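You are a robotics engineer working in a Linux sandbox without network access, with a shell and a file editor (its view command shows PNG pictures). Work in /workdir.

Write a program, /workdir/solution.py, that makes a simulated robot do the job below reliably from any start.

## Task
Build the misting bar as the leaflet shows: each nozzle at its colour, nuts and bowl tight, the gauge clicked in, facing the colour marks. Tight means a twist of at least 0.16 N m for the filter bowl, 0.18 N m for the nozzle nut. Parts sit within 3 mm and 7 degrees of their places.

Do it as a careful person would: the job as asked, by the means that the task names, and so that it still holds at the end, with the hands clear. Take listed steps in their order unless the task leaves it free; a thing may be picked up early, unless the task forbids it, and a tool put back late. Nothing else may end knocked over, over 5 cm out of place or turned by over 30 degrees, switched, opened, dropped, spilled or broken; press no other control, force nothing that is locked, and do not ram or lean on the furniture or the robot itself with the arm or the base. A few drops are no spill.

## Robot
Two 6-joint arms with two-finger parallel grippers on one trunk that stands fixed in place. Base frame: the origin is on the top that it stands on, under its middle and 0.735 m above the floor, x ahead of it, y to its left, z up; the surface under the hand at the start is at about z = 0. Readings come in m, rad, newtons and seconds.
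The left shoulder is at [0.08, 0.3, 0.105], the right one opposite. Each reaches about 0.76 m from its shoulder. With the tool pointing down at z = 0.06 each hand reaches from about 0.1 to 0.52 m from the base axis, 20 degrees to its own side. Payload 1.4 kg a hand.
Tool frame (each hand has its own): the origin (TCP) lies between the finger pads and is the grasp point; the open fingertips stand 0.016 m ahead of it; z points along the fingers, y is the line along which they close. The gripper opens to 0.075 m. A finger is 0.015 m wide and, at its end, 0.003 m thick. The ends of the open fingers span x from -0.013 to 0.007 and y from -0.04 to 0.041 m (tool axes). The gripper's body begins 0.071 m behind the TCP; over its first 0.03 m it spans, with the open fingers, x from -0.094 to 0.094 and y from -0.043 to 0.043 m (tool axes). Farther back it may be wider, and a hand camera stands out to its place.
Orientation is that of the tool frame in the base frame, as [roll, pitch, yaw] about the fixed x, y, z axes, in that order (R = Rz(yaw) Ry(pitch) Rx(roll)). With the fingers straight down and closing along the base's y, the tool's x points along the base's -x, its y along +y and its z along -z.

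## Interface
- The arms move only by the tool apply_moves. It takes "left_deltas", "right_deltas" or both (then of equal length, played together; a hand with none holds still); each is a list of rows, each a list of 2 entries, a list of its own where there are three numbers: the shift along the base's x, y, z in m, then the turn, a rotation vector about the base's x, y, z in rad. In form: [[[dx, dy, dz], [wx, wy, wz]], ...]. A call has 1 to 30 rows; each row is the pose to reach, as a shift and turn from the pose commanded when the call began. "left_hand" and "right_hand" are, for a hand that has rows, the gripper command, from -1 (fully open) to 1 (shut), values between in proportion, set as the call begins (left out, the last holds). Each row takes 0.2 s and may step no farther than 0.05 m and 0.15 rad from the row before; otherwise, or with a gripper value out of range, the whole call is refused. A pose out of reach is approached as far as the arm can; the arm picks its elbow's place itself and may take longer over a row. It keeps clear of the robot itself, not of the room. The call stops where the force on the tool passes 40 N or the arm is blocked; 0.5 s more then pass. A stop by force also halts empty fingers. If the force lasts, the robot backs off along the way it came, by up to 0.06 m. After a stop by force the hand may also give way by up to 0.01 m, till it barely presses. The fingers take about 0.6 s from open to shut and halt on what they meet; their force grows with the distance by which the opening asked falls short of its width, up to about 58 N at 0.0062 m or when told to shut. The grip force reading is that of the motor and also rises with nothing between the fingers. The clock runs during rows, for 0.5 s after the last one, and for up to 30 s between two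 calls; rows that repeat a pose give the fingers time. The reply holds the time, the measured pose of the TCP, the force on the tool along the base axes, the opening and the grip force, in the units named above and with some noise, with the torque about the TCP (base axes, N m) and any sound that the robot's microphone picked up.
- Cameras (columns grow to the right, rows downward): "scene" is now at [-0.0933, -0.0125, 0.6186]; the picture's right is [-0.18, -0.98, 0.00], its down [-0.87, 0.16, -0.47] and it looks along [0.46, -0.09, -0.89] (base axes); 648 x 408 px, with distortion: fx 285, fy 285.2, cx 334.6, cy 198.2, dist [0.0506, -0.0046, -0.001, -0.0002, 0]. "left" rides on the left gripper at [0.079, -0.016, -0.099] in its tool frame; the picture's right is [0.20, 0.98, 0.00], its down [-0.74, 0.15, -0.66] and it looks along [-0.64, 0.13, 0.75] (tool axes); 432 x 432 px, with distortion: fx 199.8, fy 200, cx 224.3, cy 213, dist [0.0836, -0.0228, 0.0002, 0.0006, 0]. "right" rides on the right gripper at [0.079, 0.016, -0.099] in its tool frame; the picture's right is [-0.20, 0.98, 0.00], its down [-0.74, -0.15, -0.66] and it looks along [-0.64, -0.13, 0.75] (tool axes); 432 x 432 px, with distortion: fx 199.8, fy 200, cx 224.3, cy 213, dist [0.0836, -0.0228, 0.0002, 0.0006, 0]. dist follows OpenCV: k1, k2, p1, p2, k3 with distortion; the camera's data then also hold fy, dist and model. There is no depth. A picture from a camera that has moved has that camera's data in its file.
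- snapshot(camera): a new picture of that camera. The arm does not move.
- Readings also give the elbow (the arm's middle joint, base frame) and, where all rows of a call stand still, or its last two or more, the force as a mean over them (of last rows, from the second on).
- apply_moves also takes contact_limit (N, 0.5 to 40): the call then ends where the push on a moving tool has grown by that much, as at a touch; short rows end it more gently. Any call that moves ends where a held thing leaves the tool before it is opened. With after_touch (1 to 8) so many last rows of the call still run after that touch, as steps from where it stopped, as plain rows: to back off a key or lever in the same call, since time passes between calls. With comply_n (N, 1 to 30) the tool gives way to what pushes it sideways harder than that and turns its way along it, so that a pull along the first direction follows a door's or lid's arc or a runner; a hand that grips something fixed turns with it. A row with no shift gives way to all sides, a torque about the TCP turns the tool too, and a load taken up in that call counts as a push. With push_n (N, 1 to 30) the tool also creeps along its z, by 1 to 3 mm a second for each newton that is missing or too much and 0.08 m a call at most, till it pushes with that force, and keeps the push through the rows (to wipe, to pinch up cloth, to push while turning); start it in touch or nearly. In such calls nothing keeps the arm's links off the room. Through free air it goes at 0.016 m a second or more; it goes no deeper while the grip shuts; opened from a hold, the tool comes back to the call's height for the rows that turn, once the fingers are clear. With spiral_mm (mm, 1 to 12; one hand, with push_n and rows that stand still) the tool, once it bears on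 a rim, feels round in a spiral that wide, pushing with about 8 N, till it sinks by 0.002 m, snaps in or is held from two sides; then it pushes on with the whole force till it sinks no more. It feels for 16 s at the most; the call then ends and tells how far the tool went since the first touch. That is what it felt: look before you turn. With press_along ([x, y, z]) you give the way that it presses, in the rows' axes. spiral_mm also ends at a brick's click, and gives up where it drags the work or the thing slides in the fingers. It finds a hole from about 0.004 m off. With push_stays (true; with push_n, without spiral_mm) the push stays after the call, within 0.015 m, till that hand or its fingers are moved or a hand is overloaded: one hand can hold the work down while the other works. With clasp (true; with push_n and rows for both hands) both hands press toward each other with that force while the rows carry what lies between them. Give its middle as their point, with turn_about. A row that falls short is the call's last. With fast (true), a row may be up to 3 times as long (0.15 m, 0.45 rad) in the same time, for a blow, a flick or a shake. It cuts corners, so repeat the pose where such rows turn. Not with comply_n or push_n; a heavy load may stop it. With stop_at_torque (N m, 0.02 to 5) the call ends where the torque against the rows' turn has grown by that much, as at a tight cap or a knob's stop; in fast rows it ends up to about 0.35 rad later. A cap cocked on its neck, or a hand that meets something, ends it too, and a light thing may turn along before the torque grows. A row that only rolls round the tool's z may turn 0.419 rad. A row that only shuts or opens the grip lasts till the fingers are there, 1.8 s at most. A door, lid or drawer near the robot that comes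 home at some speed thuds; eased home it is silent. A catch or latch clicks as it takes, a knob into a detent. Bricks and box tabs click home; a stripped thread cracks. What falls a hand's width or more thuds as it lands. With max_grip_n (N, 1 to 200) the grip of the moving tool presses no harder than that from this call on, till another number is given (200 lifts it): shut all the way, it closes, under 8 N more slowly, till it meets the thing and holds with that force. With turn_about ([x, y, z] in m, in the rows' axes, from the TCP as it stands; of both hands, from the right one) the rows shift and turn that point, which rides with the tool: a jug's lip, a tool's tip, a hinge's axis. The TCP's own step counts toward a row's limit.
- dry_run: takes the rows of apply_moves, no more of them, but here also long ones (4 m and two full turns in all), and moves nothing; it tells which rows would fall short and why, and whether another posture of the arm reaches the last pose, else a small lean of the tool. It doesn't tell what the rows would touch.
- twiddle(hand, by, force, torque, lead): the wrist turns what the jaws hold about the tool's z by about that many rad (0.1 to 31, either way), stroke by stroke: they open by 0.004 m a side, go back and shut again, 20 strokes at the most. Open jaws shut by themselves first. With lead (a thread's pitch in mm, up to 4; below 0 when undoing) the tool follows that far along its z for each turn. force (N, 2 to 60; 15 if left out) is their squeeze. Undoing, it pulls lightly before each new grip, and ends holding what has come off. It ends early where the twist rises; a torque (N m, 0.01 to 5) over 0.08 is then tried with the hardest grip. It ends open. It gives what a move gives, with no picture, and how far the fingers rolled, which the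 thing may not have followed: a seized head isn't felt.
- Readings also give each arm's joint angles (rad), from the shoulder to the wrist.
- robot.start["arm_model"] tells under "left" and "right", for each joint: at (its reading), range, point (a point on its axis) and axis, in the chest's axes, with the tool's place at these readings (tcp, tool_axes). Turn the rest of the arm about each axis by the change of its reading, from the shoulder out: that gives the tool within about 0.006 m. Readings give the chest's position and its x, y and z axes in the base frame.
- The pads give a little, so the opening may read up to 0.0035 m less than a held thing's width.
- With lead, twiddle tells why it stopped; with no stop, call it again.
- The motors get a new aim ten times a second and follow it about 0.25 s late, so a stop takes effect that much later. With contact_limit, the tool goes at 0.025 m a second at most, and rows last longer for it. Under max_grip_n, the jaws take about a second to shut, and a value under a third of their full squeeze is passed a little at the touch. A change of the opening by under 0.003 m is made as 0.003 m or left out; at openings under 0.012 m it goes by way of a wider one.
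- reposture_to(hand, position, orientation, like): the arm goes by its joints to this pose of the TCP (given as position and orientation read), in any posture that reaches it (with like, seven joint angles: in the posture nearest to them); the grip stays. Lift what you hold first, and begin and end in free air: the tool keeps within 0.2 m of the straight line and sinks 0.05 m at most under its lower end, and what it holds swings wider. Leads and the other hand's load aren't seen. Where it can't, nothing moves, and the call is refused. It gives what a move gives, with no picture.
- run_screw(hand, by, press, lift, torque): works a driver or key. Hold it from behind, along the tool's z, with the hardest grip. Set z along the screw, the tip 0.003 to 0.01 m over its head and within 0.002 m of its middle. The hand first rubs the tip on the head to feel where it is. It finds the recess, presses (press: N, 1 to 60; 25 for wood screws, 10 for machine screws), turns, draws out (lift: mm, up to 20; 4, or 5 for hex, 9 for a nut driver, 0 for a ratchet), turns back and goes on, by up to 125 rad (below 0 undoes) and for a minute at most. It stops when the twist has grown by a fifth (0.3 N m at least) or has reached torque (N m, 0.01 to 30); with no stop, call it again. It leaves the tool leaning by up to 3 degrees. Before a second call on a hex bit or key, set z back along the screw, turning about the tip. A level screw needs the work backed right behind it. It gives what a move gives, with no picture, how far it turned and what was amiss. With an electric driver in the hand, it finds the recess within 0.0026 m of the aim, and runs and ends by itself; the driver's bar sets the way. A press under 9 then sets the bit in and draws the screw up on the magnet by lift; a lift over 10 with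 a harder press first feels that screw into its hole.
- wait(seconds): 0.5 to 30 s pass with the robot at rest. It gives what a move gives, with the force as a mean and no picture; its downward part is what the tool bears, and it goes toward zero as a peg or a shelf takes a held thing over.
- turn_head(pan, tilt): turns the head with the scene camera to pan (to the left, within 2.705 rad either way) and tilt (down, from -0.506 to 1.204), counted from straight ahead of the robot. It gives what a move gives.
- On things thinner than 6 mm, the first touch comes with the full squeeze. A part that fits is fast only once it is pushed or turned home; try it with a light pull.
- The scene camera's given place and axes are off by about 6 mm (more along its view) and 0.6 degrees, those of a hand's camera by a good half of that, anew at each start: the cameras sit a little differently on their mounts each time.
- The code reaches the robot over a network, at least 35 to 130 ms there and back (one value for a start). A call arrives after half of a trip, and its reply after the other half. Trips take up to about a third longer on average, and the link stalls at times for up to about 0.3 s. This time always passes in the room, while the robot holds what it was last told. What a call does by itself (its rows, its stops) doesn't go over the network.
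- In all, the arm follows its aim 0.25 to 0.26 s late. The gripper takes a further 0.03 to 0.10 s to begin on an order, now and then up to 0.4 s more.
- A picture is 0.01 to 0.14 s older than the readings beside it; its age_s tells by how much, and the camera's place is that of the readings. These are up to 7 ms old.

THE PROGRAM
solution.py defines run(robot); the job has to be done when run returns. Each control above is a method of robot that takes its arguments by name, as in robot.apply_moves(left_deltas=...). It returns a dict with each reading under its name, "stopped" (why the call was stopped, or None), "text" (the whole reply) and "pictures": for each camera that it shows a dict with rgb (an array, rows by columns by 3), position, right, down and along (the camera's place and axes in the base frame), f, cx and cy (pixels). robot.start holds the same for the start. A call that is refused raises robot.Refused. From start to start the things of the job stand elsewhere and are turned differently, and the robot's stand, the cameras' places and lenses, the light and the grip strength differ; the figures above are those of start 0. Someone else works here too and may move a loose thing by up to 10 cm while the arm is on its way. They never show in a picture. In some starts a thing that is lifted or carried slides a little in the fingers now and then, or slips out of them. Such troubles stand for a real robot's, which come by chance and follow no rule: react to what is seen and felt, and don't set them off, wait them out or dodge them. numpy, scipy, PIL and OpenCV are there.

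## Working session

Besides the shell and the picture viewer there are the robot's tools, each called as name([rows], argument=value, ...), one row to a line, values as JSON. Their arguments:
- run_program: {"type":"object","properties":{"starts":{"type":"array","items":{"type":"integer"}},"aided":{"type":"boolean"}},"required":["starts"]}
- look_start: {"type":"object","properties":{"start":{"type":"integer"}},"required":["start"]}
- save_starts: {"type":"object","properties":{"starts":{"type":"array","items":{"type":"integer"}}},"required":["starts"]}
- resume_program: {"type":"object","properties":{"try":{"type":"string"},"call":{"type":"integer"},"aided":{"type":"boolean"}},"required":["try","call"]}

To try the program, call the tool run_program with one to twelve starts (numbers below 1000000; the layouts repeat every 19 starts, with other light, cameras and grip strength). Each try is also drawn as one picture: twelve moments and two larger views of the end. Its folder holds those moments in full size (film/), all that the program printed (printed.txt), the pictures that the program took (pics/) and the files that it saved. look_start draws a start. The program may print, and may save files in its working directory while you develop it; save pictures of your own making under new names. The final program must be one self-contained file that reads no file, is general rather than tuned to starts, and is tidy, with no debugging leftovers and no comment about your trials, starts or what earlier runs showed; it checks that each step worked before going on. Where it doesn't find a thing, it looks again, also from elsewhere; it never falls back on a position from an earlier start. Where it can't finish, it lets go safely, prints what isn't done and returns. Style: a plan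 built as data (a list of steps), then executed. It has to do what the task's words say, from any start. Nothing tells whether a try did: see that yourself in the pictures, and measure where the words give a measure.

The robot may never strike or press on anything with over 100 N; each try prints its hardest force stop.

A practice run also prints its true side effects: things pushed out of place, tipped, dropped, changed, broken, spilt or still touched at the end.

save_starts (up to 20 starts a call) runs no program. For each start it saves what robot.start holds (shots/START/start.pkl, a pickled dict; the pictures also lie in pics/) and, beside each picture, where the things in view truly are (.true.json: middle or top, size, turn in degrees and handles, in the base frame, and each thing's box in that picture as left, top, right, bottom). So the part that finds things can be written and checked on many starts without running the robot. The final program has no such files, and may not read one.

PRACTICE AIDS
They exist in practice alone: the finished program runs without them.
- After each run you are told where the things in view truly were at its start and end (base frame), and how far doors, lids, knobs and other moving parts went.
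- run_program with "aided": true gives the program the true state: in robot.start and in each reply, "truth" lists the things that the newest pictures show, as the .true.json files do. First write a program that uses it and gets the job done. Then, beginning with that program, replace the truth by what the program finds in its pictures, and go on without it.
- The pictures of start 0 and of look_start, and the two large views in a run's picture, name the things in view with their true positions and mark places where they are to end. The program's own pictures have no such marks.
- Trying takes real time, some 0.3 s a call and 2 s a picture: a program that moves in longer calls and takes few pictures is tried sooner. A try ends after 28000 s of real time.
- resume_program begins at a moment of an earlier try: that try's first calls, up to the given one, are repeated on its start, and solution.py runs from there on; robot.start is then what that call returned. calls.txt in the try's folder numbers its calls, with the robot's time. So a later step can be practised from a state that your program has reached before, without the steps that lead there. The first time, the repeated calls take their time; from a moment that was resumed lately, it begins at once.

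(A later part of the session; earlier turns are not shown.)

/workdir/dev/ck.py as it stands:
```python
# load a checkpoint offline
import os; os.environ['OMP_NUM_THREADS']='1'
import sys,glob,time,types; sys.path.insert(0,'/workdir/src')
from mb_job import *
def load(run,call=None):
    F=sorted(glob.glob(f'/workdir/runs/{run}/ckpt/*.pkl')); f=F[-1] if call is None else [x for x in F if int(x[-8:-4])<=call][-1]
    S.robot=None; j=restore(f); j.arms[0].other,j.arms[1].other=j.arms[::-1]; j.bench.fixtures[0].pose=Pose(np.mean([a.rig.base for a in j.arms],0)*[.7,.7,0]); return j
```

```bash
cd /workdir; cat src/m6_arm*; cat src/mb_job*
```

```text
from m5_find import *  # dev

# ---------------------------------------------------------------- driving a soft arm

class Setback(Exception):
    """Something did not go as planned; the step is tried again from what the cameras show."""

    def __init__(self, what, place=None, bar_moved=False):
        super().__init__(what)
        self.place, self.bar_moved = place, bar_moved


def subdivided(hand, path, shift, turn):
    """The joint path with points put in so that the tool steps no farther than this."""
    while True:
        tools = forward(hand, path)
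        steps = np.maximum(norm(np.diff(tools.p, axis=0), axis=1) / shift,
                           norm(rotvec(tools.R[1:] @ np.swapaxes(tools.R[:-1], 1, 2)), axis=1) / turn)
        steps = np.maximum(steps, abs(np.diff(path, axis=0)).max(1) / (1.5 * turn))
        if steps.max() <= 1:
            return path
        path = np.concatenate([path[:1]] + [np.linspace(a, b, int(n) + 2)[1:] for a, b, n in zip(path, path[1:], steps)])


def paced(hand, path, pace):
    """Points along a joint path, one for each row, that start briskly and ease to a stop."""
    path = subdivided(hand, path, 0.01, 0.03)
    tools = forward(hand, path)
    steps = np.maximum(norm(np.diff(tools.p, axis=0), axis=1) / 0.045,
                       norm(rotvec(tools.R[1:] @ np.swapaxes(tools.R[:-1], 1, 2)), axis=1) / 0.135)
    along = np.r_[0, np.cumsum(np.maximum(steps, abs(np.diff(path, axis=0)).max(1) / 0.2) + 1e-9)]
    left, step = [0.0], 0.06
    while left[-1] < along[-1]:
        left.append(left[-1] + min(step, pace, 0.6 * (along[-1] - left[-1]) + 0.3))
        step *= 2.2
    marks = along[-1] * (1 - np.array(left[::-1]) / left[-1])
    return np.stack([np.interp(marks, along, joint) for joint in path.T], 1)


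class Arm:
    """One arm: its readings, its last command, and moves that allow for the friction and play of its joints."""

    PLAY = np.array([0.17, 0.08, 0.02, 0.03, 0.12, 0.09]) * DEG
    FRICTION = np.array([7.2, 6, 6, 12, 15.2, 15]) * 1e-3
    DRAG = np.array([0, 2.2, 2.2, 6, 0, 0]) * 1e-3
    SCATTER = np.array([0.002, 0.002, 0.002, 0.0012, 0.0012, 0.0012])
    STIFFNESS = np.array([80.0, 80, 80, 10, 10, 10])
    DITHER = np.r_[np.repeat(np.linspace(1.5, 0.6, 6) * (-1.0) ** np.arange(6), 2), 0]
    OPEN = 0.075

    def __init__(self, robot, hand):
        self.robot, self.hand, self.other, self.clicked, self.shut = robot, hand, None, False, False
        self.note(robot.start)
        self.aim, self.aim_known, self.play = self.q, False, np.zeros(6)
        self.rig = Rig(hand, self.reading.inv @ View(robot.start["pictures"][hand]).pose)
        self.sightings, self.finger_sightings = {}, {}
        self.part = self.in_hand = self.as_gripped = self.holding = self.clearest = None

    def note(self, reply):
        def read(name):
            return np.array(reply[f"{self.hand}_{name}"])

        self.reading = Pose(read("position"), Rotation.from_euler("xyz", read("orientation")).as_matrix())
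        joints, solved = np.delete(read("joint angles"), 2), inverse(self.hand, self.reading)
        self.q = solved if abs(solved - joints).max() < 0.006 else joints
        self.width, self.force, self.moment = float(read("width")), read("wrist_force"), read("moment")
        self.clicked |= any(sound in reply.get("text", "").partition("heard")[2] for sound in ("snap", "click"))
        return reply

    @property
    def links(self):
        return self.q - self.play

    @property
    def tool(self):
        return self.rig.tool(self.links)

    def friction(self, q=None):
        """How far each joint lags behind its command when it moves, and how far it sags besides."""
        load = self.DRAG * gravity_load(self.hand, self.q if q is None else q)
        return self.FRICTION + abs(load), 0.18 * load

    @property
    def lean(self):
        """Which way the command pulls each joint: 1 or -1 where it is about to move."""
        lag, sag = self.friction()
        return (self.aim + sag - self.q) / lag

    def anchor(self, q=None):
        """Gives the arm an absolute command, so that later rows start from a known pose. Needs free air."""
        q = np.clip(self.q if q is None else q, LIMITS[:, 0] + 0.01, LIMITS[:, 1] - 0.01)
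        pose = forward(self.hand, q)
        try:
            self.note(self.robot.reposture_to(hand=self.hand, position=pose.p.tolist(), like=np.insert(q, 2, 0).tolist(),
                                              orientation=Rotation.from_matrix(pose.R).as_euler("xyz").tolist()))
            self.aim, self.aim_known = q, True
        except self.robot.Refused as refusal:
            print(f"the {self.hand} arm keeps its last command: {refusal}")

    def _take_up_play(self, before, aims):
        q, play, travel, lag = before, self.play, 0, self.friction()[0]
        for aim in aims:
            step = np.clip(q, aim - lag, aim + lag) - q
            q, play, travel = q + step, np.clip(play + step, -self.PLAY, self.PLAY), travel + abs(step)
        self.play = np.where(travel > 0.01, play, np.clip(self.play + self.q - before, -self.PLAY, self.PLAY))

    def _play_rows(self, rows, options):
        """One call. Returns what was amiss, or None. A stop sets both arms' commands to where they are."""
        before, deltas = self.q, forward(self.hand, rows).minus(forward(self.hand, self.aim)).reshape(-1, 2, 3)
        reply = self.note(self.robot.apply_moves(**{f"{self.hand}_deltas": deltas.tolist()}, **options))
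        self.aim, short = rows[-1], "out of reach" in reply["text"]
        self._take_up_play(before, rows)
        record(self)  # dev
        if reply["stopped"] or short:
            for arm in (self, self.other):
                arm.note(reply)
                arm.aim, arm.aim_known = arm.q, False
        if "leant on" in reply["text"] or short and abs(self.q - rows[-1]).max() > 0.06:
            return reply["stopped"] or "blocked"
        return reply["stopped"]

    def send(self, aims, width=None, **options):
        """Commands these joint angles, one row each. Returns whether a torque that was asked for ended the move."""
        aims = np.clip(aims, LIMITS[:, 0] - 0.02, LIMITS[:, 1] + 0.02)
        aims = subdivided(self.hand, np.vstack([self.aim, aims]), 0.049, 0.148)[1:]
        if width is not None:
            options[f"{self.hand}_hand"], self.shut = float(np.clip(1 - 2 * width / self.OPEN, -1, 1)), width == 0
        for rows in np.array_split(aims, (len(aims) + 29) // 30):
            way, amiss = np.vstack([self.q, rows]), self._play_rows(rows, options)
            if self.part and (amiss and "left the tool" in amiss or self.width < self.holding - 0.006):
                name, self.part = self.part.kind.name, None
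                raise Setback(f"the {name} slipped out of the fingers", self.tool.p)
            if amiss and "torque" in amiss:
                return True
            if amiss and "blocked" in amiss:
                refuge = way[max(norm(way - self.q, axis=1).argmin() - 3, 0)]
                refuge = refuge + self.friction()[0] * np.clip((refuge - self.q) / 0.003, -1, 1)
                self._play_rows(subdivided(self.hand, np.array([self.aim, refuge]), 0.03, 0.1)[1:31], {})
            if amiss:
                raise Setback(f"the {self.hand} arm was stopped: {amiss.partition(';')[0]}")
        return False

    def follow(self, path, pace=1.0, push=None, **options):
        """Takes the links through these joint angles, leading each joint by what its friction holds back.

        push: a force to exert meanwhile, and the point of the tool where it acts."""
        path = paced(self.hand, np.vstack([self.links, path]), pace)
        (lags, sags), lean = self.friction(path), np.clip(self.lean, -1, 1)
        slack, aims = self.aim + sags[0] - self.links - (lags[0] + self.PLAY) * lean, []
        for before, q, lag, sag in zip(path, path[1:], lags[1:], sags[1:]):
            lean = np.clip(lean + (q - before) / 0.003, -1, 1)
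            slack = slack * np.clip(1 - abs(q - before) / 0.01, 0, 1)
            aims.append(q + (lag + self.PLAY) * lean - sag + slack + (self.strain(q, *push) if push else 0))
        return self.send(np.array(aims), **options)

    def strain(self, q, force, point):
        """How far the command must lie beyond the joints for a point of the tool to exert this force."""
        return force @ self.rig.slopes(q, point) / self.STIFFNESS

    def line(self, start, goal):
        """Joint angles along the straight way between two tool poses, as far as it is in reach."""
        change = goal.minus(start)
        share = np.linspace(0, 1, int(max(norm(change[:3]) / 0.006, norm(change[3:]) / 0.05)) + 2)[:, None]
        path = self.rig.joints(Pose(start.p + share * change[:3], rot(share * change[3:]) @ start.R))
        room = joint_room(path)
        return path[np.cumprod(room > np.clip(room[0] - 0.005, -0.06, -0.01)) > 0]

    def rest(self):
        """Takes the strain off the joints."""
        self.send(self.q[None])

    def grip(self, width, rows=3, **options):
        """Sets the opening with the arm at rest, and once more if the call is cut short."""
        held = self.part
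        try:
            self.send(np.tile(self.q, (rows, 1)), width=width, **options)
        except Setback:
            if held:
                raise
            self.send(np.tile(self.q, (rows, 1)), width=width, **options)

    def swing(self, point, height, step=0.004, ease=True):
        """Takes a point of the tool to a height with the shoulder alone, which leaves the other joints undisturbed."""
        change, (lag, sag) = (self.rig.swung(self.links, point, height) - self.links)[1], self.friction()
        begin = self.q[1] - sag[1] + np.sign(change) * lag[1] * max(np.sign(change) * self.lean[1], 0.85)
        share = np.linspace(0, 1, int(abs(height - self.tool(point)[2]) / step) + 3)[1:]
        aims = np.tile(self.q if ease else self.aim, (len(share), 1))
        aims[:, 1] = begin + change * (1 - (1 - share) ** 1.6)
        self.send(aims)

    @property
    def bearing(self):
        """Roughly the force with which the shoulder presses down, beyond its friction."""
        lever = max(norm((self.reading.p - shoulder(self.hand))[:2]), 0.25)
        return ((self.lean - 1) * self.friction()[0] * self.STIFFNESS)[1] / lever

    def sink(self, point, height, force=2.0, stage=0.006):
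        """Swings a point of the tool down in stages, to a height or until it bears on something or the wrist gives.
        Returns what is left."""
        for count in range(12):
            before, above = self.q, self.tool(point)[2] - height
            if above < 0.0007:
                break
            self.swing(point, height + max(above - stage, 0), 0.0025, ease=not count)
            given = self.rig.slopes(self.links, point)[2, 2:] @ (self.q - before)[2:]
            log("    sink", mm(self.tool(point)[2] - height), mm(given), "%.1f" % self.bearing) if S.fine else 0  # dev
            if self.bearing > force or given > max(0.4 * min(above, stage), 0.0008) or count > 1 and not self.aim_known:
                break
        return self.tool(point)[2] - height

    def scrub(self, point, reach):
        """Feels for a hole near a point of the tool that bears on its rim: lifts it, sets it down this far to one side
        and zigzags it lightly across to the other. Returns whether it sank in or was caught on the way."""
        start, J = self.tool(point), self.rig.slopes(self.links, point)
        along = np.eye(6)[3] * np.copysign(1 / norm(J[:2, 3]), J[2, 3])
        level, across = -SHOULDER * (J[2] @ along) / J[2, 1], 1 / norm(J[:2, 0])
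        way, up = unit(J @ (along + level)), self.rig.swung(self.links, point, start[2] + 0.002)
        self.follow([up, up - reach * (along + level)], 0.06)
        self.sink(point, start[2] - 0.003, 1.2, 0.003)
        middle, swerve, progress = self.q[0], 1, np.linspace(0, 0.0022, 10)[1:, None]
        for _ in range(9):
            moved, (lag, sag) = self.tool(point) - start, self.friction()
            drag = (np.sign(along[3]) * self.lean[3] - 1) * lag[3]
            log("    scrub along %.1f across %.1f z %.1f drag %.0f" % (moved @ way / MM, np.cross(Z, way) @ moved / MM, moved[2] / MM, drag * 1e3), "%.1f" % self.bearing, mm(self.q[0] - middle) / across)  # dev
            if moved[2] < -0.0014 or drag > 0.032:
                return True
            if moved @ way > reach:
                break
            aims = self.q + progress * (along + level)
            aims[:, 1] += lag[1] - sag[1] + 0.0018 * across
            aims[:, 3] += np.sign(along[3]) * (lag[3] + max(drag, 0)) - sag[3]
            aims[:, 0] = middle + swerve * (lag[0] + self.PLAY[0] + 1.2 * reach * across) * np.repeat([1, -1, 1], 3)
            self.send(aims)
            swerve = -swerve
        return False

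    def miss(self, point, target):
        """How far beside the target a swing would take a point of the tool."""
        return (target - self.rig.tool(self.rig.swung(self.links, point, target[2]))(point))[:2]

    def trim(self, point, target, tolerance, tries=3):
        """Shakes a joint or two into the place from which a swing takes a point of the tool to the target."""
        trail = []  # dev
        for _ in range(tries):
            miss = self.miss(point, target)
            trail.append(mm(miss))  # dev
            if norm(miss) < tolerance:
                break
            if norm(miss) > 0.025:
                raise Setback(f"the {self.hand} hand is too far off its aim")
            J = self.rig.slopes(self.rig.swung(self.links, point, target[2]), point)
            J = J[:2] - np.outer(J[:2, 1] / J[2, 1], J[2])
            choices = []
            for joints in map(list, itertools.chain(*(itertools.combinations((0, 2, 3, 4, 5), n) for n in (1, 2)))):
                A = J[:, joints]
                change = np.linalg.solve(A.T @ A + 4e-5 * np.eye(len(joints)), A.T @ miss)
                scatter = ((A * self.SCATTER[joints]) ** 2).sum()
                choices.append((norm(miss - A @ change) ** 2 + scatter + 1e-4 * change @ change, joints, change))
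            _, joints, change = min(choices, key=lambda c: c[0])
            trail.append(joints)  # dev
            aims, (lag, sag) = np.tile(self.q, (len(self.DITHER), 1)), self.friction()
            aims[:, joints] = (self.links - sag)[joints] + change + np.outer(self.DITHER, np.copysign(lag[joints], change))
            self.send(aims)
            self.play[joints] = 0
        log("   trim", *trail, mm(self.miss(point, target)))  # dev
from ma_hands import *  # dev
import traceback  # dev

# ---------------------------------------------------------------- the plan and its execution

@dataclass(eq=False)
class Step:
    """One part to be fitted. Heights are those of its foot over the table, in mm.

    y: its port along the bar. mouth: where it enters. release: where it is let go. rest: where it then stays.
    home: where it is when fastened. torque: the twist with which it is screwed down; without, it is clicked in.
    hovers: the heights over the mouth at which it is lined up. tilt: how far the tool may lean from its axis.
    under: the step whose part lies beneath it. The other fields tell how the work on it has gone."""
    name: str
    kind: Kind
    y: float
    mouth: float
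    release: float
    rest: float
    home: float = None
    torque: float = 0.0
    hovers: tuple = (4,)
    tilt: float = 50
    under: "Step" = None
    part: Part = None
    turned: float = 0.0
    setbacks: int = 0
    reached: bool = False
    troubled: bool = False

    @property
    def leeway(self):
        """How much higher or lower than expected the part may rest."""
        return 0.008 if self.home else 0.0025

    def seat(self, height):
        return Pose(np.array([0, self.y, height]) * MM)

    def station(self, bench):
        under = self.under and self.under.part
        centre = under.seat.p if under and under.kind is STRAINER else self.seat(0).p
        hole = Hole(bench.bar, np.r_[centre[:2], self.mouth * MM], (self.mouth - self.release) * MM,
                    tuple(height * MM for height in self.hovers), under=under)
        return Station(bench.bar.pose @ Pose(hole.mouth - hole.depth * Z), hole.depth, tilt=self.tilt * DEG, gap=0.011, hole=hole)


def make_plan(marks):
    """The leaflet's steps in their order. marks: the colours of the marks from the filter's end on."""
    screen = Step("screen in the filter head", SCREEN, FILTER_Y, PORT_TOP, 69, 68.5)
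    bowl = Step("bowl screwed over the screen", BOWL, FILTER_Y, PORT_TOP, 76, 76.5, 69.5, 0.26, (47, 6), 20, screen)
    strainers = [Step(f"strainer in the {colour} port", STRAINER, y, PORT_TOP, 68, 62.8) for colour, y in zip(marks, PORT_Y)]
    nozzles = [Step(f"{colour} nozzle on its strainer", NOZZLES[colour], step.y, 83.6, 79.8, 79.8, tilt=35, under=step)
               for colour, step in zip(marks, strainers)]
    nuts = [Step(f"nut screwed over the {colour} nozzle", NUT, step.y, PORT_TOP, 75.5, 75.5, 68.7, 0.26, (35, 13), 25, step)
            for colour, step in zip(marks, nozzles)]
    gauge = Step("gauge clicked in, facing the marks", GAUGE, GAUGE_Y, GAUGE_TOP, 65, 63, 62.5, tilt=35)
    return [screen, bowl, *strainers, *nozzles, *nuts, gauge]


class Job(Handler):
    """Carries the steps out, and tries each again from what the cameras show when it fails."""

    ATTEMPTS, THREAD = 10, 1200 * DEG

    def __init__(self, robot):
        super().__init__(robot)
        self.plan, self.setback, self.last_seen, self.shunned = [], None, None, []

    def seated(self, step):
        return step.part in self.bench.parts and step.part.seat is not None

    def done(self, step):
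        return self.seated(step) and (step.part.fast or not step.home)

    def loose_part(self, step):
        """A loose part of the step's kind, looked for anew if none is known. They are used up along the bar."""
        for search in (False, True):
            if search:
                self.search_again(step.kind, self.last_seen)
            parts = [part for part in self.bench.parts if part.kind is step.kind and not part.seat]
            if parts:
                return max(parts, key=lambda part: self.bench.bar.pose.inv(part.middle)[1] - 0.03 * part.tip)
        raise Setback(f"the {step.kind.name} is nowhere to be seen")

    def approve(self, arm, step, height, leeway, trust=0.25):
        """Sees that the step's part sits at this height, give or take the leeway. Returns whether it is there at all.

        trust: how little the pictures need to bear it out if it seems to sit right."""
        bench, part, wanted = self.bench, step.part, step.seat(height)
        quality, right = self.inspect(arm, part, wanted, leeway)
        there = quality >= (trust if right else 0.42)
        if not there:
            bench.parts.remove(part)
        elif not right:
            part.seat, part.perch = None, part.pose
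        else:
            part.seat = wanted.shifted(np.clip((bench.bar.pose.inv @ part.pose).p - wanted.p, -0.0006, 0.0006) * [1, 1, 0])
        bench.move_bar(bench.bar.pose)
        if part.perch:
            raise Setback(f"the {step.kind.name} does not sit right", part.middle)
        return there

    def confirm(self, arm, step, height, leeway):
        if not self.approve(arm, step, height, leeway):
            raise Setback(f"the {step.kind.name} is not in its place", step.part.middle)

    def adopt(self, step):
        """Looks whether a part that went missing during this step has come to rest at its seat."""
        step.part = Part(step.kind.model, self.bench.bar.pose @ step.seat(step.rest), kind=step.kind)
        self.bench.parts.append(step.part)
        try:
            return self.approve(None, step, step.rest, step.leeway, 0.45)
        finally:
            if not (step.part.seat or step.part.perch) and step.part in self.bench.parts:
                self.bench.parts.remove(step.part)

    def fit(self, step):
        """Brings a part to its seat."""
        if step.reached and step.kind in self.bench.missing() and self.adopt(step):
            return
        bench, goal, part = self.bench, step.station(self.bench), self.loose_part(step)
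        arm = self.fetch(part, goal, self.shunned)
        step.reached = True
        self.enter(arm, goal, np.clip(goal.hole.depth - 0.0007, 0.0032, 0.005))
        clicked = step.kind is GAUGE and self.push_in(arm, goal.pose)
        step.part, step.turned, part.seat, part.fast = part, 0.0, step.seat(step.rest), clicked
        self.let_go(arm, part, bench.bar.pose @ part.seat, 0.035)
        if clicked:
            self.settle(step)
        else:
            self.confirm(arm, step, step.rest, step.leeway)

    def fasten(self, step):
        """Screws or presses a part home."""
        if step.troubled:
            self.confirm(None, step, (step.rest + step.home) / 2, step.leeway + 0.003)
        if step.torque:
            arm, turned = self.screw(step.part, step.torque, 1.5 * self.THREAD)
            if turned is None:
                raise Setback(f"the {step.kind.name} does not come tight", step.part.middle)
            step.turned += turned
            if step.turned < self.THREAD / 2:
                self.confirm(arm, step, step.home, 0.005)
        else:
            self.press(step.part)
        self.settle(step)

    def settle(self, step):
        """Notes that the step's part is home."""
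        step.part.fast, step.part.seat = True, step.seat(step.home)
        self.bench.move_bar(self.bench.bar.pose)

    def put_away(self, arm):
        """Sets down what the hand holds, at the first free place where it can."""
        standing, lying = self.bench.waystations(arm.part)
        stations = [Station(each.pose, slack=slack) for slack in (10 * DEG, 45 * DEG, 90 * DEG)
                    for each in standing + lying if not each.hole]
        station = next((each for each in stations if self.planner.put_pose(arm, each, self.bench.terrain())), None)
        if station is None:
            raise Setback(f"there is no place to put the {arm.part.kind.name}")
        self.put_down(arm, station)

    def recover(self, setback):
        """Frees the hands and finds the bar again if it is in doubt."""
        self.last_seen = setback.place
        for arm in self.arms:
            if arm.shut and not arm.part:
                arm.grip(min(arm.width + 0.014, arm.OPEN))
            if self.planner.hand_room(arm, arm.links[None], arm.width, self.bench.terrain(), self.load(arm))[0] < 0.004:
                self.withdraw(arm, 0.035)
        if setback.bar_moved:
            self.follow_bar()
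        for arm in self.arms:
            if arm.part:
                self.put_away(arm)

    def attempt(self, name, action):
        """Recovers from the last setback, if any, and does the action. Returns whether that went well."""
        try:
            if self.setback and self.plan:
                self.recover(self.setback)
            self.setback = None
            checkpoint(self, name)  # dev
            action()
        except Exception as error:
            self.setback = error if isinstance(error, Setback) else Setback(str(error))
            log("!!!", error if isinstance(error, Setback) else traceback.format_exc())  # dev
            print(f"{name}: {error}")
        return self.setback is None

    def prepare(self):
        """Looks the bench over and makes the plan."""
        if any(self.attempt("survey", self.survey) for _ in range(3)):
            self.plan = make_plan(self.bench.marks)

    def work(self):
        """Goes on with the first step that is not done, until all are or one keeps failing."""
        while (step := next((step for step in self.plan if not self.done(step)), None)) and step.setbacks < self.ATTEMPTS:
            step.troubled = not self.attempt(step.name, lambda: (self.fasten if self.seated(step) else self.fit)(step))
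            step.setbacks += step.troubled
            if not step.troubled:
                self.shunned.clear()

    def clear_hands(self):
        if not all([self.retire(arm) for arm in self.arms]):
            raise Setback("an arm cannot get out of the way")

    def finish(self):
        """Sets down whatever is still held, raises the hands clear and tells what is not done."""
        if self.bench.bar:
            any(self.attempt("clearing the hands", self.clear_hands) for _ in range(4))
        undone = [step.name for step in self.plan if not self.done(step)] if self.plan else ["any of the steps"]
        print("Not done: " + "; ".join(undone) if undone else "The misting bar is built.")


def run(robot):
    cv2.setNumThreads(1)
    job = Job(robot)
    job.prepare()
    job.work()
    job.finish()
```

```bash
cd /workdir; cat dev/harness.py; cat dev/build.py; cat /tmp/L1 /tmp/L2; cat dev/p4.py
```

```text
import os; os.environ['OMP_NUM_THREADS']='1'; os.environ['OPENBLAS_NUM_THREADS']='1'
import sys,json,shutil
cfg=json.load(open('/workdir/dev/cfg.json'))
sys.path.insert(0,'/workdir/src')
from mb_job import *
import traceback
class Cap(BaseException): pass
def run(robot):
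    cv2.setNumThreads(1); spy=Spy(robot); n=os.getcwd().split('start')[-1].split('_')[0]
    exec(cfg.get('patch',{}).get(n,''),globals())
    old=Job.attempt; olook=Bench.look
    def look(s,arm):
        if S.clock>cfg.get('cap',2600): raise Cap()
        return olook(s,arm)
    Bench.look=look
    try:
        if cfg.get('resume'):
            job=restore('/workdir/runs/'+cfg['resume'])
        else:
            job=Job(spy); job.prepare()
        only=cfg.get('only',{}).get(n,cfg.get('all'))
        if only:
            full=getattr(job,'full',job.plan); job.full=full; job.plan=[full[i] for i in only]
        job.work(); job.finish()
    except Cap: print('CAP')
    except Exception:
        log(traceback.format_exc()); print(traceback.format_exc()[-200:])
    log('undone',[s.name for s in job.plan if not job.done(s)])
    pickle.dump(S.rec,open('rec.pkl','wb'))
# concatenates src/m*.py, without the dev lines, into one file
import glob,re,sys,ast
HEAD='''"""Builds the misting bar with two soft arms and their cameras.

The parts, the bar and its board are solid models that are fitted to the pictures. Each arm is first calibrated
on the bar, then the bench is searched for the parts. The plan is a list of steps in the leaflet's order. Each step
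fetches a part (putting it down for a better grasp if need be), lines it up with its hole by eye, feels it in,
checks it, and screws or clicks it home. A step that fails is tried again from what the cameras then show.
"""
'''
parts=[]
for f in sorted(glob.glob('/workdir/src/m[1-9ab]_*.py')):
    parts.append(''.join(l for l in open(f) if not l.rstrip().endswith('# dev')).strip('\n'))
s=HEAD+'\n\n\n'.join(parts)+'\n'
s=re.sub(r'\n{4,}','\n\n\n',s)
t=ast.parse(s)
import builtins,symtable
def undefined(tab,glob_):
    out={x.get_name() for x in tab.get_symbols() if x.is_global() and x.is_referenced() and x.get_name() not in glob_ and not hasattr(builtins,x.get_name())}
    for c in tab.get_children(): out|=undefined(c,glob_)
    return out
tab=symtable.symtable(s,'s','exec'); G={x.get_name() for x in tab.get_symbols() if x.is_assigned() or x.is_imported() or x.is_namespace()}
print('undefined',undefined(tab,G))
names=[n.id for n in ast.walk(t) if isinstance(n,ast.Name) and isinstance(n.ctx,ast.Load)]+[n.attr for n in ast.walk(t) if isinstance(n,ast.Attribute) and isinstance(n.ctx,ast.Load)]
defs={n.name for n in ast.walk(t) if isinstance(n,(ast.FunctionDef,ast.ClassDef))}|G|{n.attr for n in ast.walk(t) if isinstance(n,ast.Attribute) and isinstance(n.ctx,ast.Store)}
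print('unused',sorted(d for d in defs if d not in names and not d.startswith('__') and d!='run'))
for fn in ast.walk(t):
    if isinstance(fn,ast.FunctionDef):
        st={n.id for n in ast.walk(fn) if isinstance(n,ast.Name) and isinstance(n.ctx,ast.Store)}|{a.arg for a in fn.args.args}; ld={n.id for n in ast.walk(fn) if isinstance(n,ast.Name) and isinstance(n.ctx,ast.Load)}
        if st-ld-{'_','self'}: print('unused local',fn.name,st-ld-{'_','self'})
open(sys.argv[1] if len(sys.argv)>1 else '/workdir/solution.py','w').write(s); L=s.split('\n'); print(len(L),'lines; longest',max(map(len,L)),'over 130:',sum(len(l)>130 for l in L))
017_start38,017_start40,013_start4,012_start6,016_start8,017_start48,017_start50,017_start52,017_start54,016_start18017_start39,016_start22,017_start43,013_start7,017_start47,013_start11,017_start51,017_start53,017_start55# offline plan test on surveyed layouts (first checkpoint of runs)
import sys; sys.path.insert(0,'/workdir/dev')
from ck import *
for r in sys.argv[1].split(','):
    F=sorted(glob.glob(f'/workdir/runs/{r}/ckpt/*.pkl')); j=load(r,int(F[0][-8:-4])); b,pl=j.bench,j.planner; out=[]; t0=time.time()
    for p in b.parts: p.model=p.kind.model
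    for st in make_plan(b.marks):
        P=[p for p in b.parts if p.kind is st.kind and not p.seat]; goal=st.station(b); txt=st.kind.name[:3]+':'
        if P:
            part=max(P,key=lambda p:b.bar.pose.inv(p.middle)[1]-.03*p.tip)
            for n in range(6):
                leg=pl.way(part,goal,b.waystations(part),b.terrain(part),())
                if not leg: txt+=f'FAIL{mm(part.middle)[:2].round()}'; break
                arm,tool,to=leg.arm,leg.tool,leg.station; g=S.grasp[0]; G=grasps_of(st.kind); txt+=f"{arm.hand[0].upper()}{G.tilt[g]/DEG:.0f}"+(f's{G.style[g]}' if st.kind is STRAINER else '')+"e"*bool(abs(G.tool.R[g,2,1])>.9)+"k"*bool(.2<abs(G.tool.R[g,2,1])<.9)+"f"*bool(st.kind.name[-1]=="e" and st.kind.round and G.width[g]>.015)+(f"[{S.total:.1f}]" if n==0 and S.total>2.5 else '')+(f"!{S.grasp[1:]}" if S.grasp[1] else '')
                arm.part=part; arm.in_hand=G.tool[g].inv; arm.width=G.width[g]
                if pl.put_pose(arm,to,b.terrain(part)) is None: txt+='NOPUT'
                arm.part=None; part.pose=to.pose
                if to is goal: break
                txt+='>'+('h' if to.hole else 'l' if part.tip>.5 else 's')+'>'
        else: part=Part(st.kind.model,goal.pose,kind=st.kind); b.parts.append(part); txt+='?'
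        if st.torque:
            k=pl.stroke(st.kind,b.bar.pose(st.seat(st.rest).p),b.terrain(part)); txt+='/'+(f"{k[0].hand[0].upper()}{5*len(k[1].p)}" if k else 'NOSTROKE')
        part.seat=st.seat(st.rest); st.part=part; b.move_bar(b.bar.pose)
        if st.kind is STRAINER and len(sys.argv)>2 or '>' in txt or '!' in txt or '?' in txt or 'FAIL' in txt or 'NO' in txt or '[' in txt: out.append(txt)
    print(int(r.split('start')[1])%19,' '.join(out),f'{time.time()-t0:.0f}s',flush=True)
```

```bash
cd /workdir; (python3 dev/p4.py $(cat /tmp/L1) > /tmp/o1 2>&1 & python3 dev/p4.py $(cat /tmp/L2) > /tmp/o2 2>&1; wait); cat /tmp/o1 /tmp/o2
```

```text
0 bow:L95[4.9]>l>L55>s>L15/L205 yel:R-105f[7.2]>l>L-70>h>R25 22s
2 bow:L-55[4.4]>s>L10/L205 str:? gre:R105f[6.2]>l>L-70>h>R15 gau:L-90[7.0]!(1, 25)>l>L-55>h>R20 16s
4 bow:L70[4.4]>s>L15/L205 gau:L-55[5.4]!(0.5, 0)>h>L10 9s
6 scr:? bow:L70[4.4]>s>L10/L205 gau:L90[6.8]>l>L50>h>L5 12s
8 bow:L70[4.5]>s>L15/L205 str:L-5s2!(0.5, 0) str:? gau:L100[7.6]>l>L50>h>L10 20s
10 bow:L-55[3.8]>s>L20/L130 red:R-70[4.2]>h>R15 yel:R100[6.4]>l>L-70>h>R15 gau:L90[6.9]>l>L50>h>R20 19s
12 bow:L65[3.7]>s>L15/L205 gau:L-60[5.3]!(1, 25)>h>L15 10s
14 bow:L-60[5.5]>s>L15/L150 str:L-20s1!(0.5, 0) gre:R-100f[6.6]>l>L-70>h>R25 blu:R-95f[6.9]>l>L-70>h>R25 gau:L100[7.5]!(1, -25)>l>L50>h>R30 27s
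16 bow:L-50[3.5]>s>L15/L155 nut:R35>s>R5/R205 gau:L-85[6.9]>l>R50>h>L20 11s
18 gau:? 6s
1 red:R100f[6.2]>l>L-70>h>R20 nut:R45[2.8]>s>R10/R205 gau:L-85[6.4]>l>R50>h>L20 25s
3 bow:L70[4.4]>s>L15/L205 red:R-110kf[8.5]!(0.5, 0)>l>L-65>h>L10 blu:R-95f[8.3]>l>L-65>h>L25 gau:L-95[9.0]!(1, 0)>l>L-50>h>L10 23s
5 bow:L-60[3.9]>s>L15/L195 gau:L-90[6.4]!(1, -25)>l>R50>h>L15 12s
7 gau:L-85[6.3]!(1, 25)>l>R50>h>L20 13s
9 str:? gre:R60[4.1]>h>R15 gau:L-90[6.8]>l>L50>h>R15 14s
11 bow:L-60[3.6]>s>L15/L205 gau:L-60[5.5]>h>R20 7s
13 red:L-70[3.9]>h>L10 gau:? 6s
15 scr:L85[5.1]>l>L50 bow:L70[4.1]>s>L15/L205 gau:L-55[5.4]!(1, -25)>h>L15 14s
17 scr:R-65[4.0]>s>L20 bow:L-60[4.5]>s>L20/L145 str:L-30s4[3.5] nut:FAIL[ 104. -275.]/R205 gau:L55[4.5]!(1, -25)>h>R20 16s
```

```bash
cd /workdir; cat src/m7_plan*
```

```text
from m6_arm import *  # dev

# ---------------------------------------------------------------- planning: clearances, routes, grasps

UNDERSIDE = unit(np.array([way for way in itertools.product((-1, 0, 1), (-1, 0, 1), (-1, 0)) if any(way)], float))


@functools.lru_cache(None)
def hand_points(width, fine=False):
    """Points all over the hand at an opening in mm, and the clearance that each must keep."""
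    sections = np.array([(s[0][2], s[0][0], s[3][0], s[0][1], s[3][1]) for s in FINGER_SECTIONS[::-1]], float)
    points = []
    for z in range(16, -69, -2) if fine else (16, 9, 1, -10, -23, -36, -52, -68):
        back, front, inner, outer = (np.interp(z, sections[:, 0], column) for column in sections.T[1:])
        points += [(x, side * (width / 2 + y), z) for side in (-1, 1) for y in (inner, outer)
                   for x in np.linspace(back, front, int((front - back) / (2 if fine else 7 - z / 10)) + 2)]
    points += itertools.product(np.linspace(-96, 8, 6), np.linspace(-45, 45, 5), [-70])
    points += itertools.product((-96, -44, 8), (-45, 0, 45), (-100, -135, -170))
    points += itertools.product((40, 70, 96), (-36, 0, 36), (-76, -100, -130))
    points = np.array(points) * MM
    return points, (np.interp(points[:, 2], [-0.06, 0.016], [6, 0.3]) + np.interp(points[:, 0], [-0.09, -0.03], [6, 0])) * MM


def balls(hand, q):
    """The arm as balls, from the shoulder to the fingertips: centres and radii."""
    tool, (root, elbow, forearm, wrist, motor) = chain(hand, q)
    centres = [root, (2 * root + elbow) / 3, (root + 2 * elbow) / 3, elbow, (elbow + forearm) / 2, forearm, wrist, motor,
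               tool([-0.044, 0, -0.1]), tool([0.079, 0, -0.099]), tool([-0.02, 0, -0.04]), tool.p]
    return np.stack(centres, -2), np.array([50, 45, 45, 55, 50, 50, 45, 40, 60, 30, 50, 30]) * MM


def self_room(hand, q):
    """Distance of the hand's corners from its own upper arm, the column and the feet of the arms."""
    def from_rod(a, b):
        a, way = np.atleast_2d(a)[:, None], np.atleast_2d(b - a)[:, None]
        share = np.clip(((corners - a) * way).sum(-1) / (way**2).sum(-1), 0, 1)
        return norm(corners - a - share[..., None] * way, axis=-1)

    tool, (root, elbow, *_) = chain(hand, q)
    half = np.array([(-5, 34, -6), (-35, 22, -44), (-78, 50, -63), (-6, 48, -64), (-46, 20, -126)])
    corners = tool(np.r_[half, half * [1, -1, 1], [(81, -17 * SIDE[hand], -118), (42, -19 * SIDE[hand], -95)]] * MM)
    beyond = abs(np.stack([corners[..., 0] - 0.06, abs(corners[..., 1]) - 0.3, corners[..., 2]], -1)) - [0.053, 0.122, 0.079]
    return np.min([from_rod(root, elbow) - 0.065, from_rod(0.018 * X, np.array([-0.198, 0, 0.5])) - 0.064,
                   norm(np.maximum(beyond, 0), axis=-1) + np.minimum(beyond.max(-1), 0)], (0, 2))


@dataclass
class Grasps:
    """The ways to hold a kind of part: tool poses in its frame, with width, tilt from its axis, style, cost,
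    and whether the closing fingers turn the part square."""
    tool: Pose
    width: np.ndarray
    tilt: np.ndarray
    style: np.ndarray
    cost: np.ndarray
    squaring: np.ndarray


@functools.lru_cache(None)
def grasps_of(kind):
    """The grasps that keep the fingers off the part's shoulders. Those down at its stem, those that slant across
    a flange and those by its ends are for when it lies."""
    rows, style = [], 0
    for hold in kind.holds:
        pads = hand_points(round(hold.width), True)[0]
        ways = [(spin, over, 0) for spin in ((0,) if kind.round else (0, 180)) for over in hold.overs]
        for spin, over, slant in ways + [(0, over, slant) for over in hold.overs[:2] for slant in (-21, 21) if hold.flange]:
            style, lying = style + 1, slant or hold.level < kind.stem[0]
            for tilt in np.array([tilt for tilt in range(-175, 181, 5) if not lying or 80 <= abs(tilt) <= 135]) * DEG:
                R = about(Z, spin * DEG) @ about(X, slant * DEG) @ about(Y, -tilt) @ DOWN
                tool = Pose(hold.level * MM * Z + R @ np.array([-1, 0, over - 16]) * MM, R)
                slip = (3 + 3 * abs(np.sin(tilt))) * MM * (not slant)
                if kind.model.distance(np.r_[tool(pads), tool(pads) - slip * Z]).min() > -0.8 * MM:
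                    cost = 0.5 * (1 - over / hold.overs[0]) + 0.7 * bool(slant)
                    rows.append((tool.p, R, hold.width * MM, tilt, style, cost, not hold.flange))
    length, lying = kind.model.points[:, 2].max(), about(Y, kind.parkings[-1][0] * DEG)
    for over, R in itertools.product(kind.ends, lying.T @ about(Z, np.array([90, -90]) * DEG) @ DOWN):
        style += 1
        rows.append((length / 2 * Z + R @ np.array([-1, 0, over - 16]) * MM, R, length, 90 * DEG, style, 1.0, False))
    p, R, *rest = map(np.array, zip(*rows))
    return Grasps(Pose(p, R), *rest)


@dataclass(eq=False)
class Leg:
    """One carry of a part: the arm, the tool pose that takes it, its width there, the fingers' opening,
    whether they turn it square, and the station to which it goes."""
    arm: Arm
    tool: Pose
    width: float
    opening: float
    squaring: bool
    station: "Station"


@dataclass(eq=False)
class Hole:
    """Where a part's foot goes in: the mouth in the frame of a body, how far below the mouth the part is let go,
    the heights above the mouth at which the foot is lined up, how far off the middle it may be, and the part
    that has to be there already."""
    body: Body
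    mouth: np.ndarray
    depth: float
    hovers: tuple = (0.004,)
    play: float = 0.0008
    under: Part = None


@dataclass(eq=False)
class Station:
    """A pose in which a part is taken or put.

    lift: the straight way up from it. slack: how far the part may lean when let go there.
    tilt: how far the tool may lean from the part's axis. gap: how much wider than the part the fingers open.
    askew: whether the part is not quite in this pose until the fingers close on it."""
    pose: Pose
    lift: float = 0.02
    slack: float = 0.0
    tilt: float = np.pi
    cost: float = 0.0
    gap: float = 0.013
    hole: Hole = None
    askew: bool = False

    @property
    def filling(self):
        """Whether the part goes into a close hole here, which the camera should then see from the side."""
        return self.hole is not None and self.hole.play < 0.0015

    @property
    def rise(self):
        """How much farther the shoulder swings the hand up after the lift."""
        return max(self.hole.hovers[0] + 0.01, 0.03) if self.hole else 0.04 - self.lift


class Planner:
    """Finds clear routes, grasps, and places to put a part down for a better grasp."""

    TRANSIT = 0.075
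    EFFORT = np.array([1.5, 1.5, 1.2, 0.8, 0.8, 0.6])

    def __init__(self, arms):
        self.arms = arms
        self.lookouts = {arm: self.postures(arm.hand) for arm in arms}

    @staticmethod
    def postures(hand, count=5000):
        """A stock of postures with the hand above everything on the bench."""
        swing, reach, height, tilt, lean, roll = np.random.default_rng(0).uniform(
            (-1.5, 0.1, 0.11, -0.3, -0.4, -1.9), (1.6, 0.56, 0.24, 0.9, 0.4, 1.9), (count, 6)).T
        facing = about(Z, SIDE[hand] * swing)
        place = shoulder(hand) * [1, 1, 0] + facing[:, :, 0] * reach[:, None] + np.outer(height, Z)
        q = inverse(hand, Pose(place, facing @ about(Y, -tilt) @ about(X, lean) @ about(Z, roll) @ DOWN))
        return q[joint_room(q) > 0.12]

    @staticmethod
    def hand_room(arm, q, width, terrain, load=None):
        """Clearance to spare over the bench in each of these postures, with the points of a load in the tool's frame."""
        points, margins = hand_points(round(width / MM))
        if load is not None:
            points, margins = np.r_[points, load], np.r_[margins, np.zeros(len(load))]
        centres, radii = balls(arm.hand, arm.rig.true(q))
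        shell = centres[:, 4:8, None] + arm.rig.base + (radii[4:8, None, None] + 0.003) * UNDERSIDE
        return np.minimum((terrain.clearance(arm.rig.tool(q)(points)) - margins).min(-1), terrain.clearance(shell).min((1, 2)))

    def body_room(self, arm, q, terrain, others=False, leeway=0.0):
        """Clearance to spare from the walls and the robot itself in each of these postures.

        others: whether the other arm counts where it is now, rather than out of the way."""
        centres, radii = balls(arm.hand, q)
        spare = [((point - arm.rig.base - centres[:, 1:]) @ normal - radii[1:]).min(1) - 0.02 for point, normal in terrain.walls]
        apart = self.apart(arm, q, arm.other.q if others else HOMES[0])
        return np.min(spare + [self_room(arm.hand, q) - 0.008 * (1 - leeway), apart - 0.04 + 0.008 * leeway], 0)

    def room(self, arm, q, width, terrain, load=None, others=False):
        return np.minimum(self.hand_room(arm, q, width, terrain, load), self.body_room(arm, q, terrain, others))

    @staticmethod
    def apart(arm, q, other_q):
        """Distance of one arm in each of these postures from the other arm in one posture."""
        centres, radii = balls(arm.hand, q)
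        return (norm(centres[:, :, None] - balls(arm.other.hand, other_q)[0], axis=-1) - radii[:, None] - radii).min((1, 2))

    def route(self, arm, goal, width, terrain, load=None):
        """Joint waypoints that take the arm clear of everything to the goal, or None."""
        ends = np.array([arm.links, goal])
        if self.body_room(arm, ends[1:], terrain, True, 1.0)[0] < -0.006:
            return None
        tools, spare = arm.rig.tool(ends), self.room(arm, ends, width, terrain, load, True)
        tips = np.vstack([hand_points(round(width / MM))[0][::3]] + [load] * (load is not None))
        lowest = tools(tips)[..., 2].min(1)

        def clear(q, want):
            poses = arm.rig.tool(q)
            away = poses.p[:, None] - tools.p
            floor = np.minimum((lowest - 0.01 + np.maximum(norm(away[..., :2], axis=-1) - 0.025, 0)).min(1), self.TRANSIT)
            need = np.minimum((spare - 2 * MM + 0.1 * norm(away, axis=-1)).min(1), want)
            return (poses(tips)[..., 2].min(1) >= floor) & (self.room(arm, q, width, terrain, load, True) >= need)

        def passable(a, b, want):
            path = subdivided(arm.hand, np.array([a, b]), 0.012, 0.08)
            return clear(path[::4], want).all() and clear(path, want).all()

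        lifts = [ends - SHOULDER * angle for angle in (0.07, 0.15, 0.26, 0.42)]
        lifts += [arm.rig.joints(tools.shifted(rise * Z)) for rise in (0.02, 0.045, 0.08, 0.13)]
        stock = self.lookouts[arm]
        detours = stock[np.argsort(norm((stock[:, None] - ends) * self.EFFORT, axis=-1).sum(1))[:400:6]]
        for want, extra in itertools.product((0.016, 0.007), ([], [detours, HOMES])):
            nodes = np.vstack(lifts + extra)
            nodes = nodes[joint_room(nodes) >= min(joint_room(ends).min(), 0.02)]
            nodes = np.vstack([ends, nodes[clear(nodes, want)] if len(nodes) else nodes])
            costs, checked = norm((nodes[:, None] - nodes) * self.EFFORT, axis=-1) + 0.05, set()
            for _ in range(400):
                before = dijkstra(costs, indices=1, return_predecessors=True)[1]
                if before[0] < 0:
                    break
                way = [0]
                while way[-1] != 1:
                    way.append(before[way[-1]])
                for leg in sorted(set(zip(way, way[1:])) - checked, key=min):
                    checked.add(leg)
                    if not passable(*nodes[list(leg)], want):
                        costs[leg] = costs[leg[::-1]] = 0
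                        break
                else:
                    return nodes[way[1:]]
        return None

    @staticmethod
    def snags(tools, width, gap, terrain):
        """Whether at each tool pose the fingertips would close on something beneath the part."""
        tips = (hand_points(round(each / MM))[0] for each in (width, width + gap))
        shut, wide = (terrain.clearance(tools(points[points[:, 2] > 0.015])).min(-1) for points in tips)
        return shut < np.minimum(wide - 0.001, 0.0012)

    def rate(self, arm, tools, width, station, terrain, leeway=0.0):
        """Cost of using each of these tool poses at the station; infinite where the arm cannot.

        leeway, from 0 to 1, eats into the safety margins."""
        cost = np.full(len(tools.p), np.inf)
        i = np.flatnonzero((tools.axis[:, 2] < 0.1 * leeway - 0.35) & (abs(tools.R[:, 2, 1]) < 0.65))
        if not len(i):
            return cost
        q, lifted = arm.rig.joints(tools[i]), arm.rig.joints(tools[i].shifted(station.lift * Z))
        reach = np.minimum(joint_room(q), joint_room(lifted) + 0.04)
        i, q, lifted, reach = (values[reach > 0.09 - 0.05 * leeway] for values in (i, q, lifted, reach))
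        raised = lifted - np.outer(station.rise / norm((tools.p[i] - shoulder(arm.hand))[:, :2], axis=1), SHOULDER)
        for each in np.unique(width[i]):
            k = width[i] == each
            spare = np.min([self.hand_room(arm, q[k], each + station.gap, terrain) + 0.003 * leeway]
                           + [self.body_room(arm, at[k], terrain, False, leeway) for at in (q, lifted, raised)], 0)
            if not station.hole:
                spare[self.snags(tools[i[k]], each, station.gap, terrain)] = 0
            lean, sight = angle_between(tools.axis[i[k]], -Z), tools.R[i[k], 2] @ unit(arm.rig.mount.p)
            cost[i[k]] = (np.where(spare > 0, 0.8 * np.exp(-np.maximum(spare, 0) / 0.002), np.inf)
                          + 1.5 * np.exp(-reach[k] / 0.15) + 0.8 * lean**2 + 3 * tools.R[i[k], 2, 1] ** 2
                          + 0.05 * q[k, 5] ** 2 + 0.5 * (q[k, 4] - np.pi / 2) ** 2 + 3 * np.minimum(q[k, 1] + 0.1, 0) ** 2
                          + 4 * np.minimum(sight - 0.5, 0) ** 2 + 8 * np.maximum(sight - 0.92, 0) * station.filling)
        return cost

    @staticmethod
    def spins(kind, pose, count=24):
        """The poses that are the same to this kind of part, beginning with the one whose y is level."""
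        if not kind.round:
            return Pose(pose.p[None], pose.R[None])
        level = turn_onto(Z, pose.axis) @ about(Z, np.arctan2(pose.axis[1], pose.axis[0]))
        return Pose(np.tile(pose.p, (count, 1)), level @ about(Z, np.arange(count) * 2 * np.pi / count))

    def options(self, arm, kind, station, terrain, leeway):
        """For each grasp of the kind, its least cost at the station and the tool pose that has it.

        A hole costs more where the arm's swing runs across it, or where the gauge would hide its own stem."""
        grasps, spins = grasps_of(kind), self.spins(kind, station.pose, 72 if leeway else 24)
        tools = spins[:, None] @ grasps.tool
        usable = np.broadcast_to((abs(grasps.tilt) <= station.tilt + 1e-6) & (grasps.squaring | (not station.askew)),
                                 tools.p.shape[:2])
        cost, widths = np.full(usable.shape, np.inf), np.broadcast_to(grasps.width, usable.shape)
        cost[usable] = self.rate(arm, tools[usable], widths[usable], station, terrain, leeway)
        if station.hole:
            lever = station.pose.p - shoulder(arm.hand)
            sideslip = station.hole.depth * abs(lever[2]) / norm(lever[:2])
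            cost += 500 * max(sideslip - 0.0048, 0) + 1.2 * (kind is GAUGE) * (grasps.tilt < -20 * DEG)
        return cost.min(0), tools[cost.argmin(0), np.arange(cost.shape[1])]

    def first_leg(self, kind, source, goal, tiers, options, shunned):
        """The arm, grasp, tool pose and station of the first carry on the best way from source to goal, or None.

        tiers: groups of stations on the way, each tried only if those before offer no good way.
        options: gives each arm's options at a station. shunned: (arm, tool pose) of grasps that have failed."""
        grasps = grasps_of(kind)
        leaning = abs((grasps.tilt[:, None] - grasps.tilt + np.pi) % (2 * np.pi) - np.pi)
        leaning[grasps.style[:, None] != grasps.style] = np.inf
        stations, takes, puts, leg = [], [], [], None
        for good, tier in zip((3.5, 7.0, np.inf), itertools.chain([[source, goal]], tiers)):
            for station in tier:
                found = options(station)
                penalty = np.where(leaning <= station.slack + 1e-6, 2.5 * np.minimum(leaning, 1), np.inf)
                stations.append(station)
                takes.append(np.array([cost + grasps.cost for cost, _ in found]))
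                puts.append(np.array([(cost + penalty).min(1) + station.cost for cost, _ in found]))
                if station is source:
                    tools = [tool for _, tool in found]
                    for arm, tool in shunned:
                        a = self.arms.index(arm)
                        takes[0][a] += 1.5 * (norm(tools[a].minus(tool)[:, 3:], axis=1) < 12 * DEG)
            legs = np.array([[(take + put).min() for put in puts] for take in takes])
            rest = np.where(np.arange(len(stations)) == 1, 0, np.inf)
            for _ in range(3):
                rest[2:] = (legs + rest).min(1)[2:]
            best = (legs[0] + rest).argmin()
            total = legs[0, best] + rest[best]
            if total < np.inf:
                a, g = np.unravel_index((takes[0] + puts[best]).argmin(), takes[0].shape)
                leg = self.arms[a], g, tools[a][g], stations[best]
                S.total = total  # dev
            if total < good:
                break
        return leg

    def way(self, part, goal, tiers, terrain, shunned):
        """The first leg of the best way for a part to the goal, or None.

        Where no square grasp fits, the fingers come askew and turn the part as they close."""
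        kind = part.kind
        centre, pivot = part.pose(kind.holds[0].level * MM * Z), Z if kind.round else part.pose.R[:, 0]
        options = functools.lru_cache(None)(
            lambda station, leeway: [self.options(arm, kind, station, terrain, leeway) for arm in self.arms])
        for leeway, skew in ((0, 0), (0.5, 0), (1, 0), (1, 25), (1, -25), (1, 45), (1, -45)):
            source = Station(part.pose.turned(about(pivot, skew * DEG), centre),
                             gap=0.013 + 0.0003 * abs(skew) * kind.round, askew=bool(skew))
            leg = self.first_leg(kind, source, goal, tiers, lambda s: options(s, leeway * (s in (source, goal))), shunned)
            if leg:
                (arm, grasp, tool, station), grasps = leg, grasps_of(kind)
                width = grasps.width[grasp]
                S.grasp = grasp, leeway, skew  # dev
                return Leg(arm, tool, width, min(width + source.gap, arm.OPEN), grasps.squaring[grasp], station)
        return None

    def put_pose(self, arm, station, terrain):
        """The best tool pose for putting the held part at the station, or None."""
        kind, in_hand = arm.part.kind, arm.in_hand
        leans = np.arange(-station.slack, station.slack + 1e-6, 5 * DEG)
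        tools = self.spins(kind, station.pose)[:, None] @ Pose(np.zeros((len(leans), 3)), about(in_hand.R[1], leans)) @ in_hand.inv
        tools = Pose(tools.p.reshape(-1, 3), tools.R.reshape(-1, 3, 3))
        if not station.hole:
            parts = tools @ in_hand
            tools = tools.shifted((station.pose(kind.model.centre) - parts(kind.model.centre)) * [1, 1, 0])
            points = (tools @ in_hand)(kind.model.points)
            tools = tools.shifted(Z * (terrain.under(points) - points[..., 2]).max(1)[:, None])
        for leeway in (0.0, 0.5, 1.0):
            cost = self.rate(arm, tools, np.full(len(tools.p), arm.width), station, terrain, leeway)
            cost += 2.5 * np.tile(abs(leans), len(cost) // len(leans)) + 0.15 * norm(tools.minus(arm.tool)[:, 3:], axis=1)
            if cost.min() < np.inf:
                return tools[cost.argmin()]
        return None

    def stroke(self, kind, foot, terrain):
        """The arm and tool poses of the best clockwise stroke for screwing a part down, or None."""
        (width, level, *_), best = kind.turning, (0, None)
        for arm, tilt in itertools.product(self.arms, (0, 5, 10, 15, 20)):
            outward = foot - shoulder(arm.hand)
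            yaws = np.arctan2(outward[1], outward[0]) + np.arange(100, -101, -5) * DEG
            R = about(Y, -tilt * DEG) @ DOWN
            tools = Pose(foot, about(Z, yaws)) @ Pose((level + 6) * MM * Z + R @ np.array([-1, 0, -10]) * MM, R)
            q = arm.rig.joints(tools)
            free = joint_room(q) > 0.12
            if free.any():
                raised = q[free] - SHOULDER * 0.04 / norm(outward[:2])
                free[free] = np.minimum(self.room(arm, q[free], (width + 14) * MM, terrain) - 0.004,
                                        self.body_room(arm, raised, terrain)) > 0
                run = max(np.split(np.arange(len(q)), np.flatnonzero(~free)), key=len)
                run = run[free[run]]
                if len(run) > 8 and 5 * len(run) - 3 * tilt + 100 > best[0]:
                    best = 5 * len(run) - 3 * tilt + 100, (arm, tools[run])
        return best[1]
```

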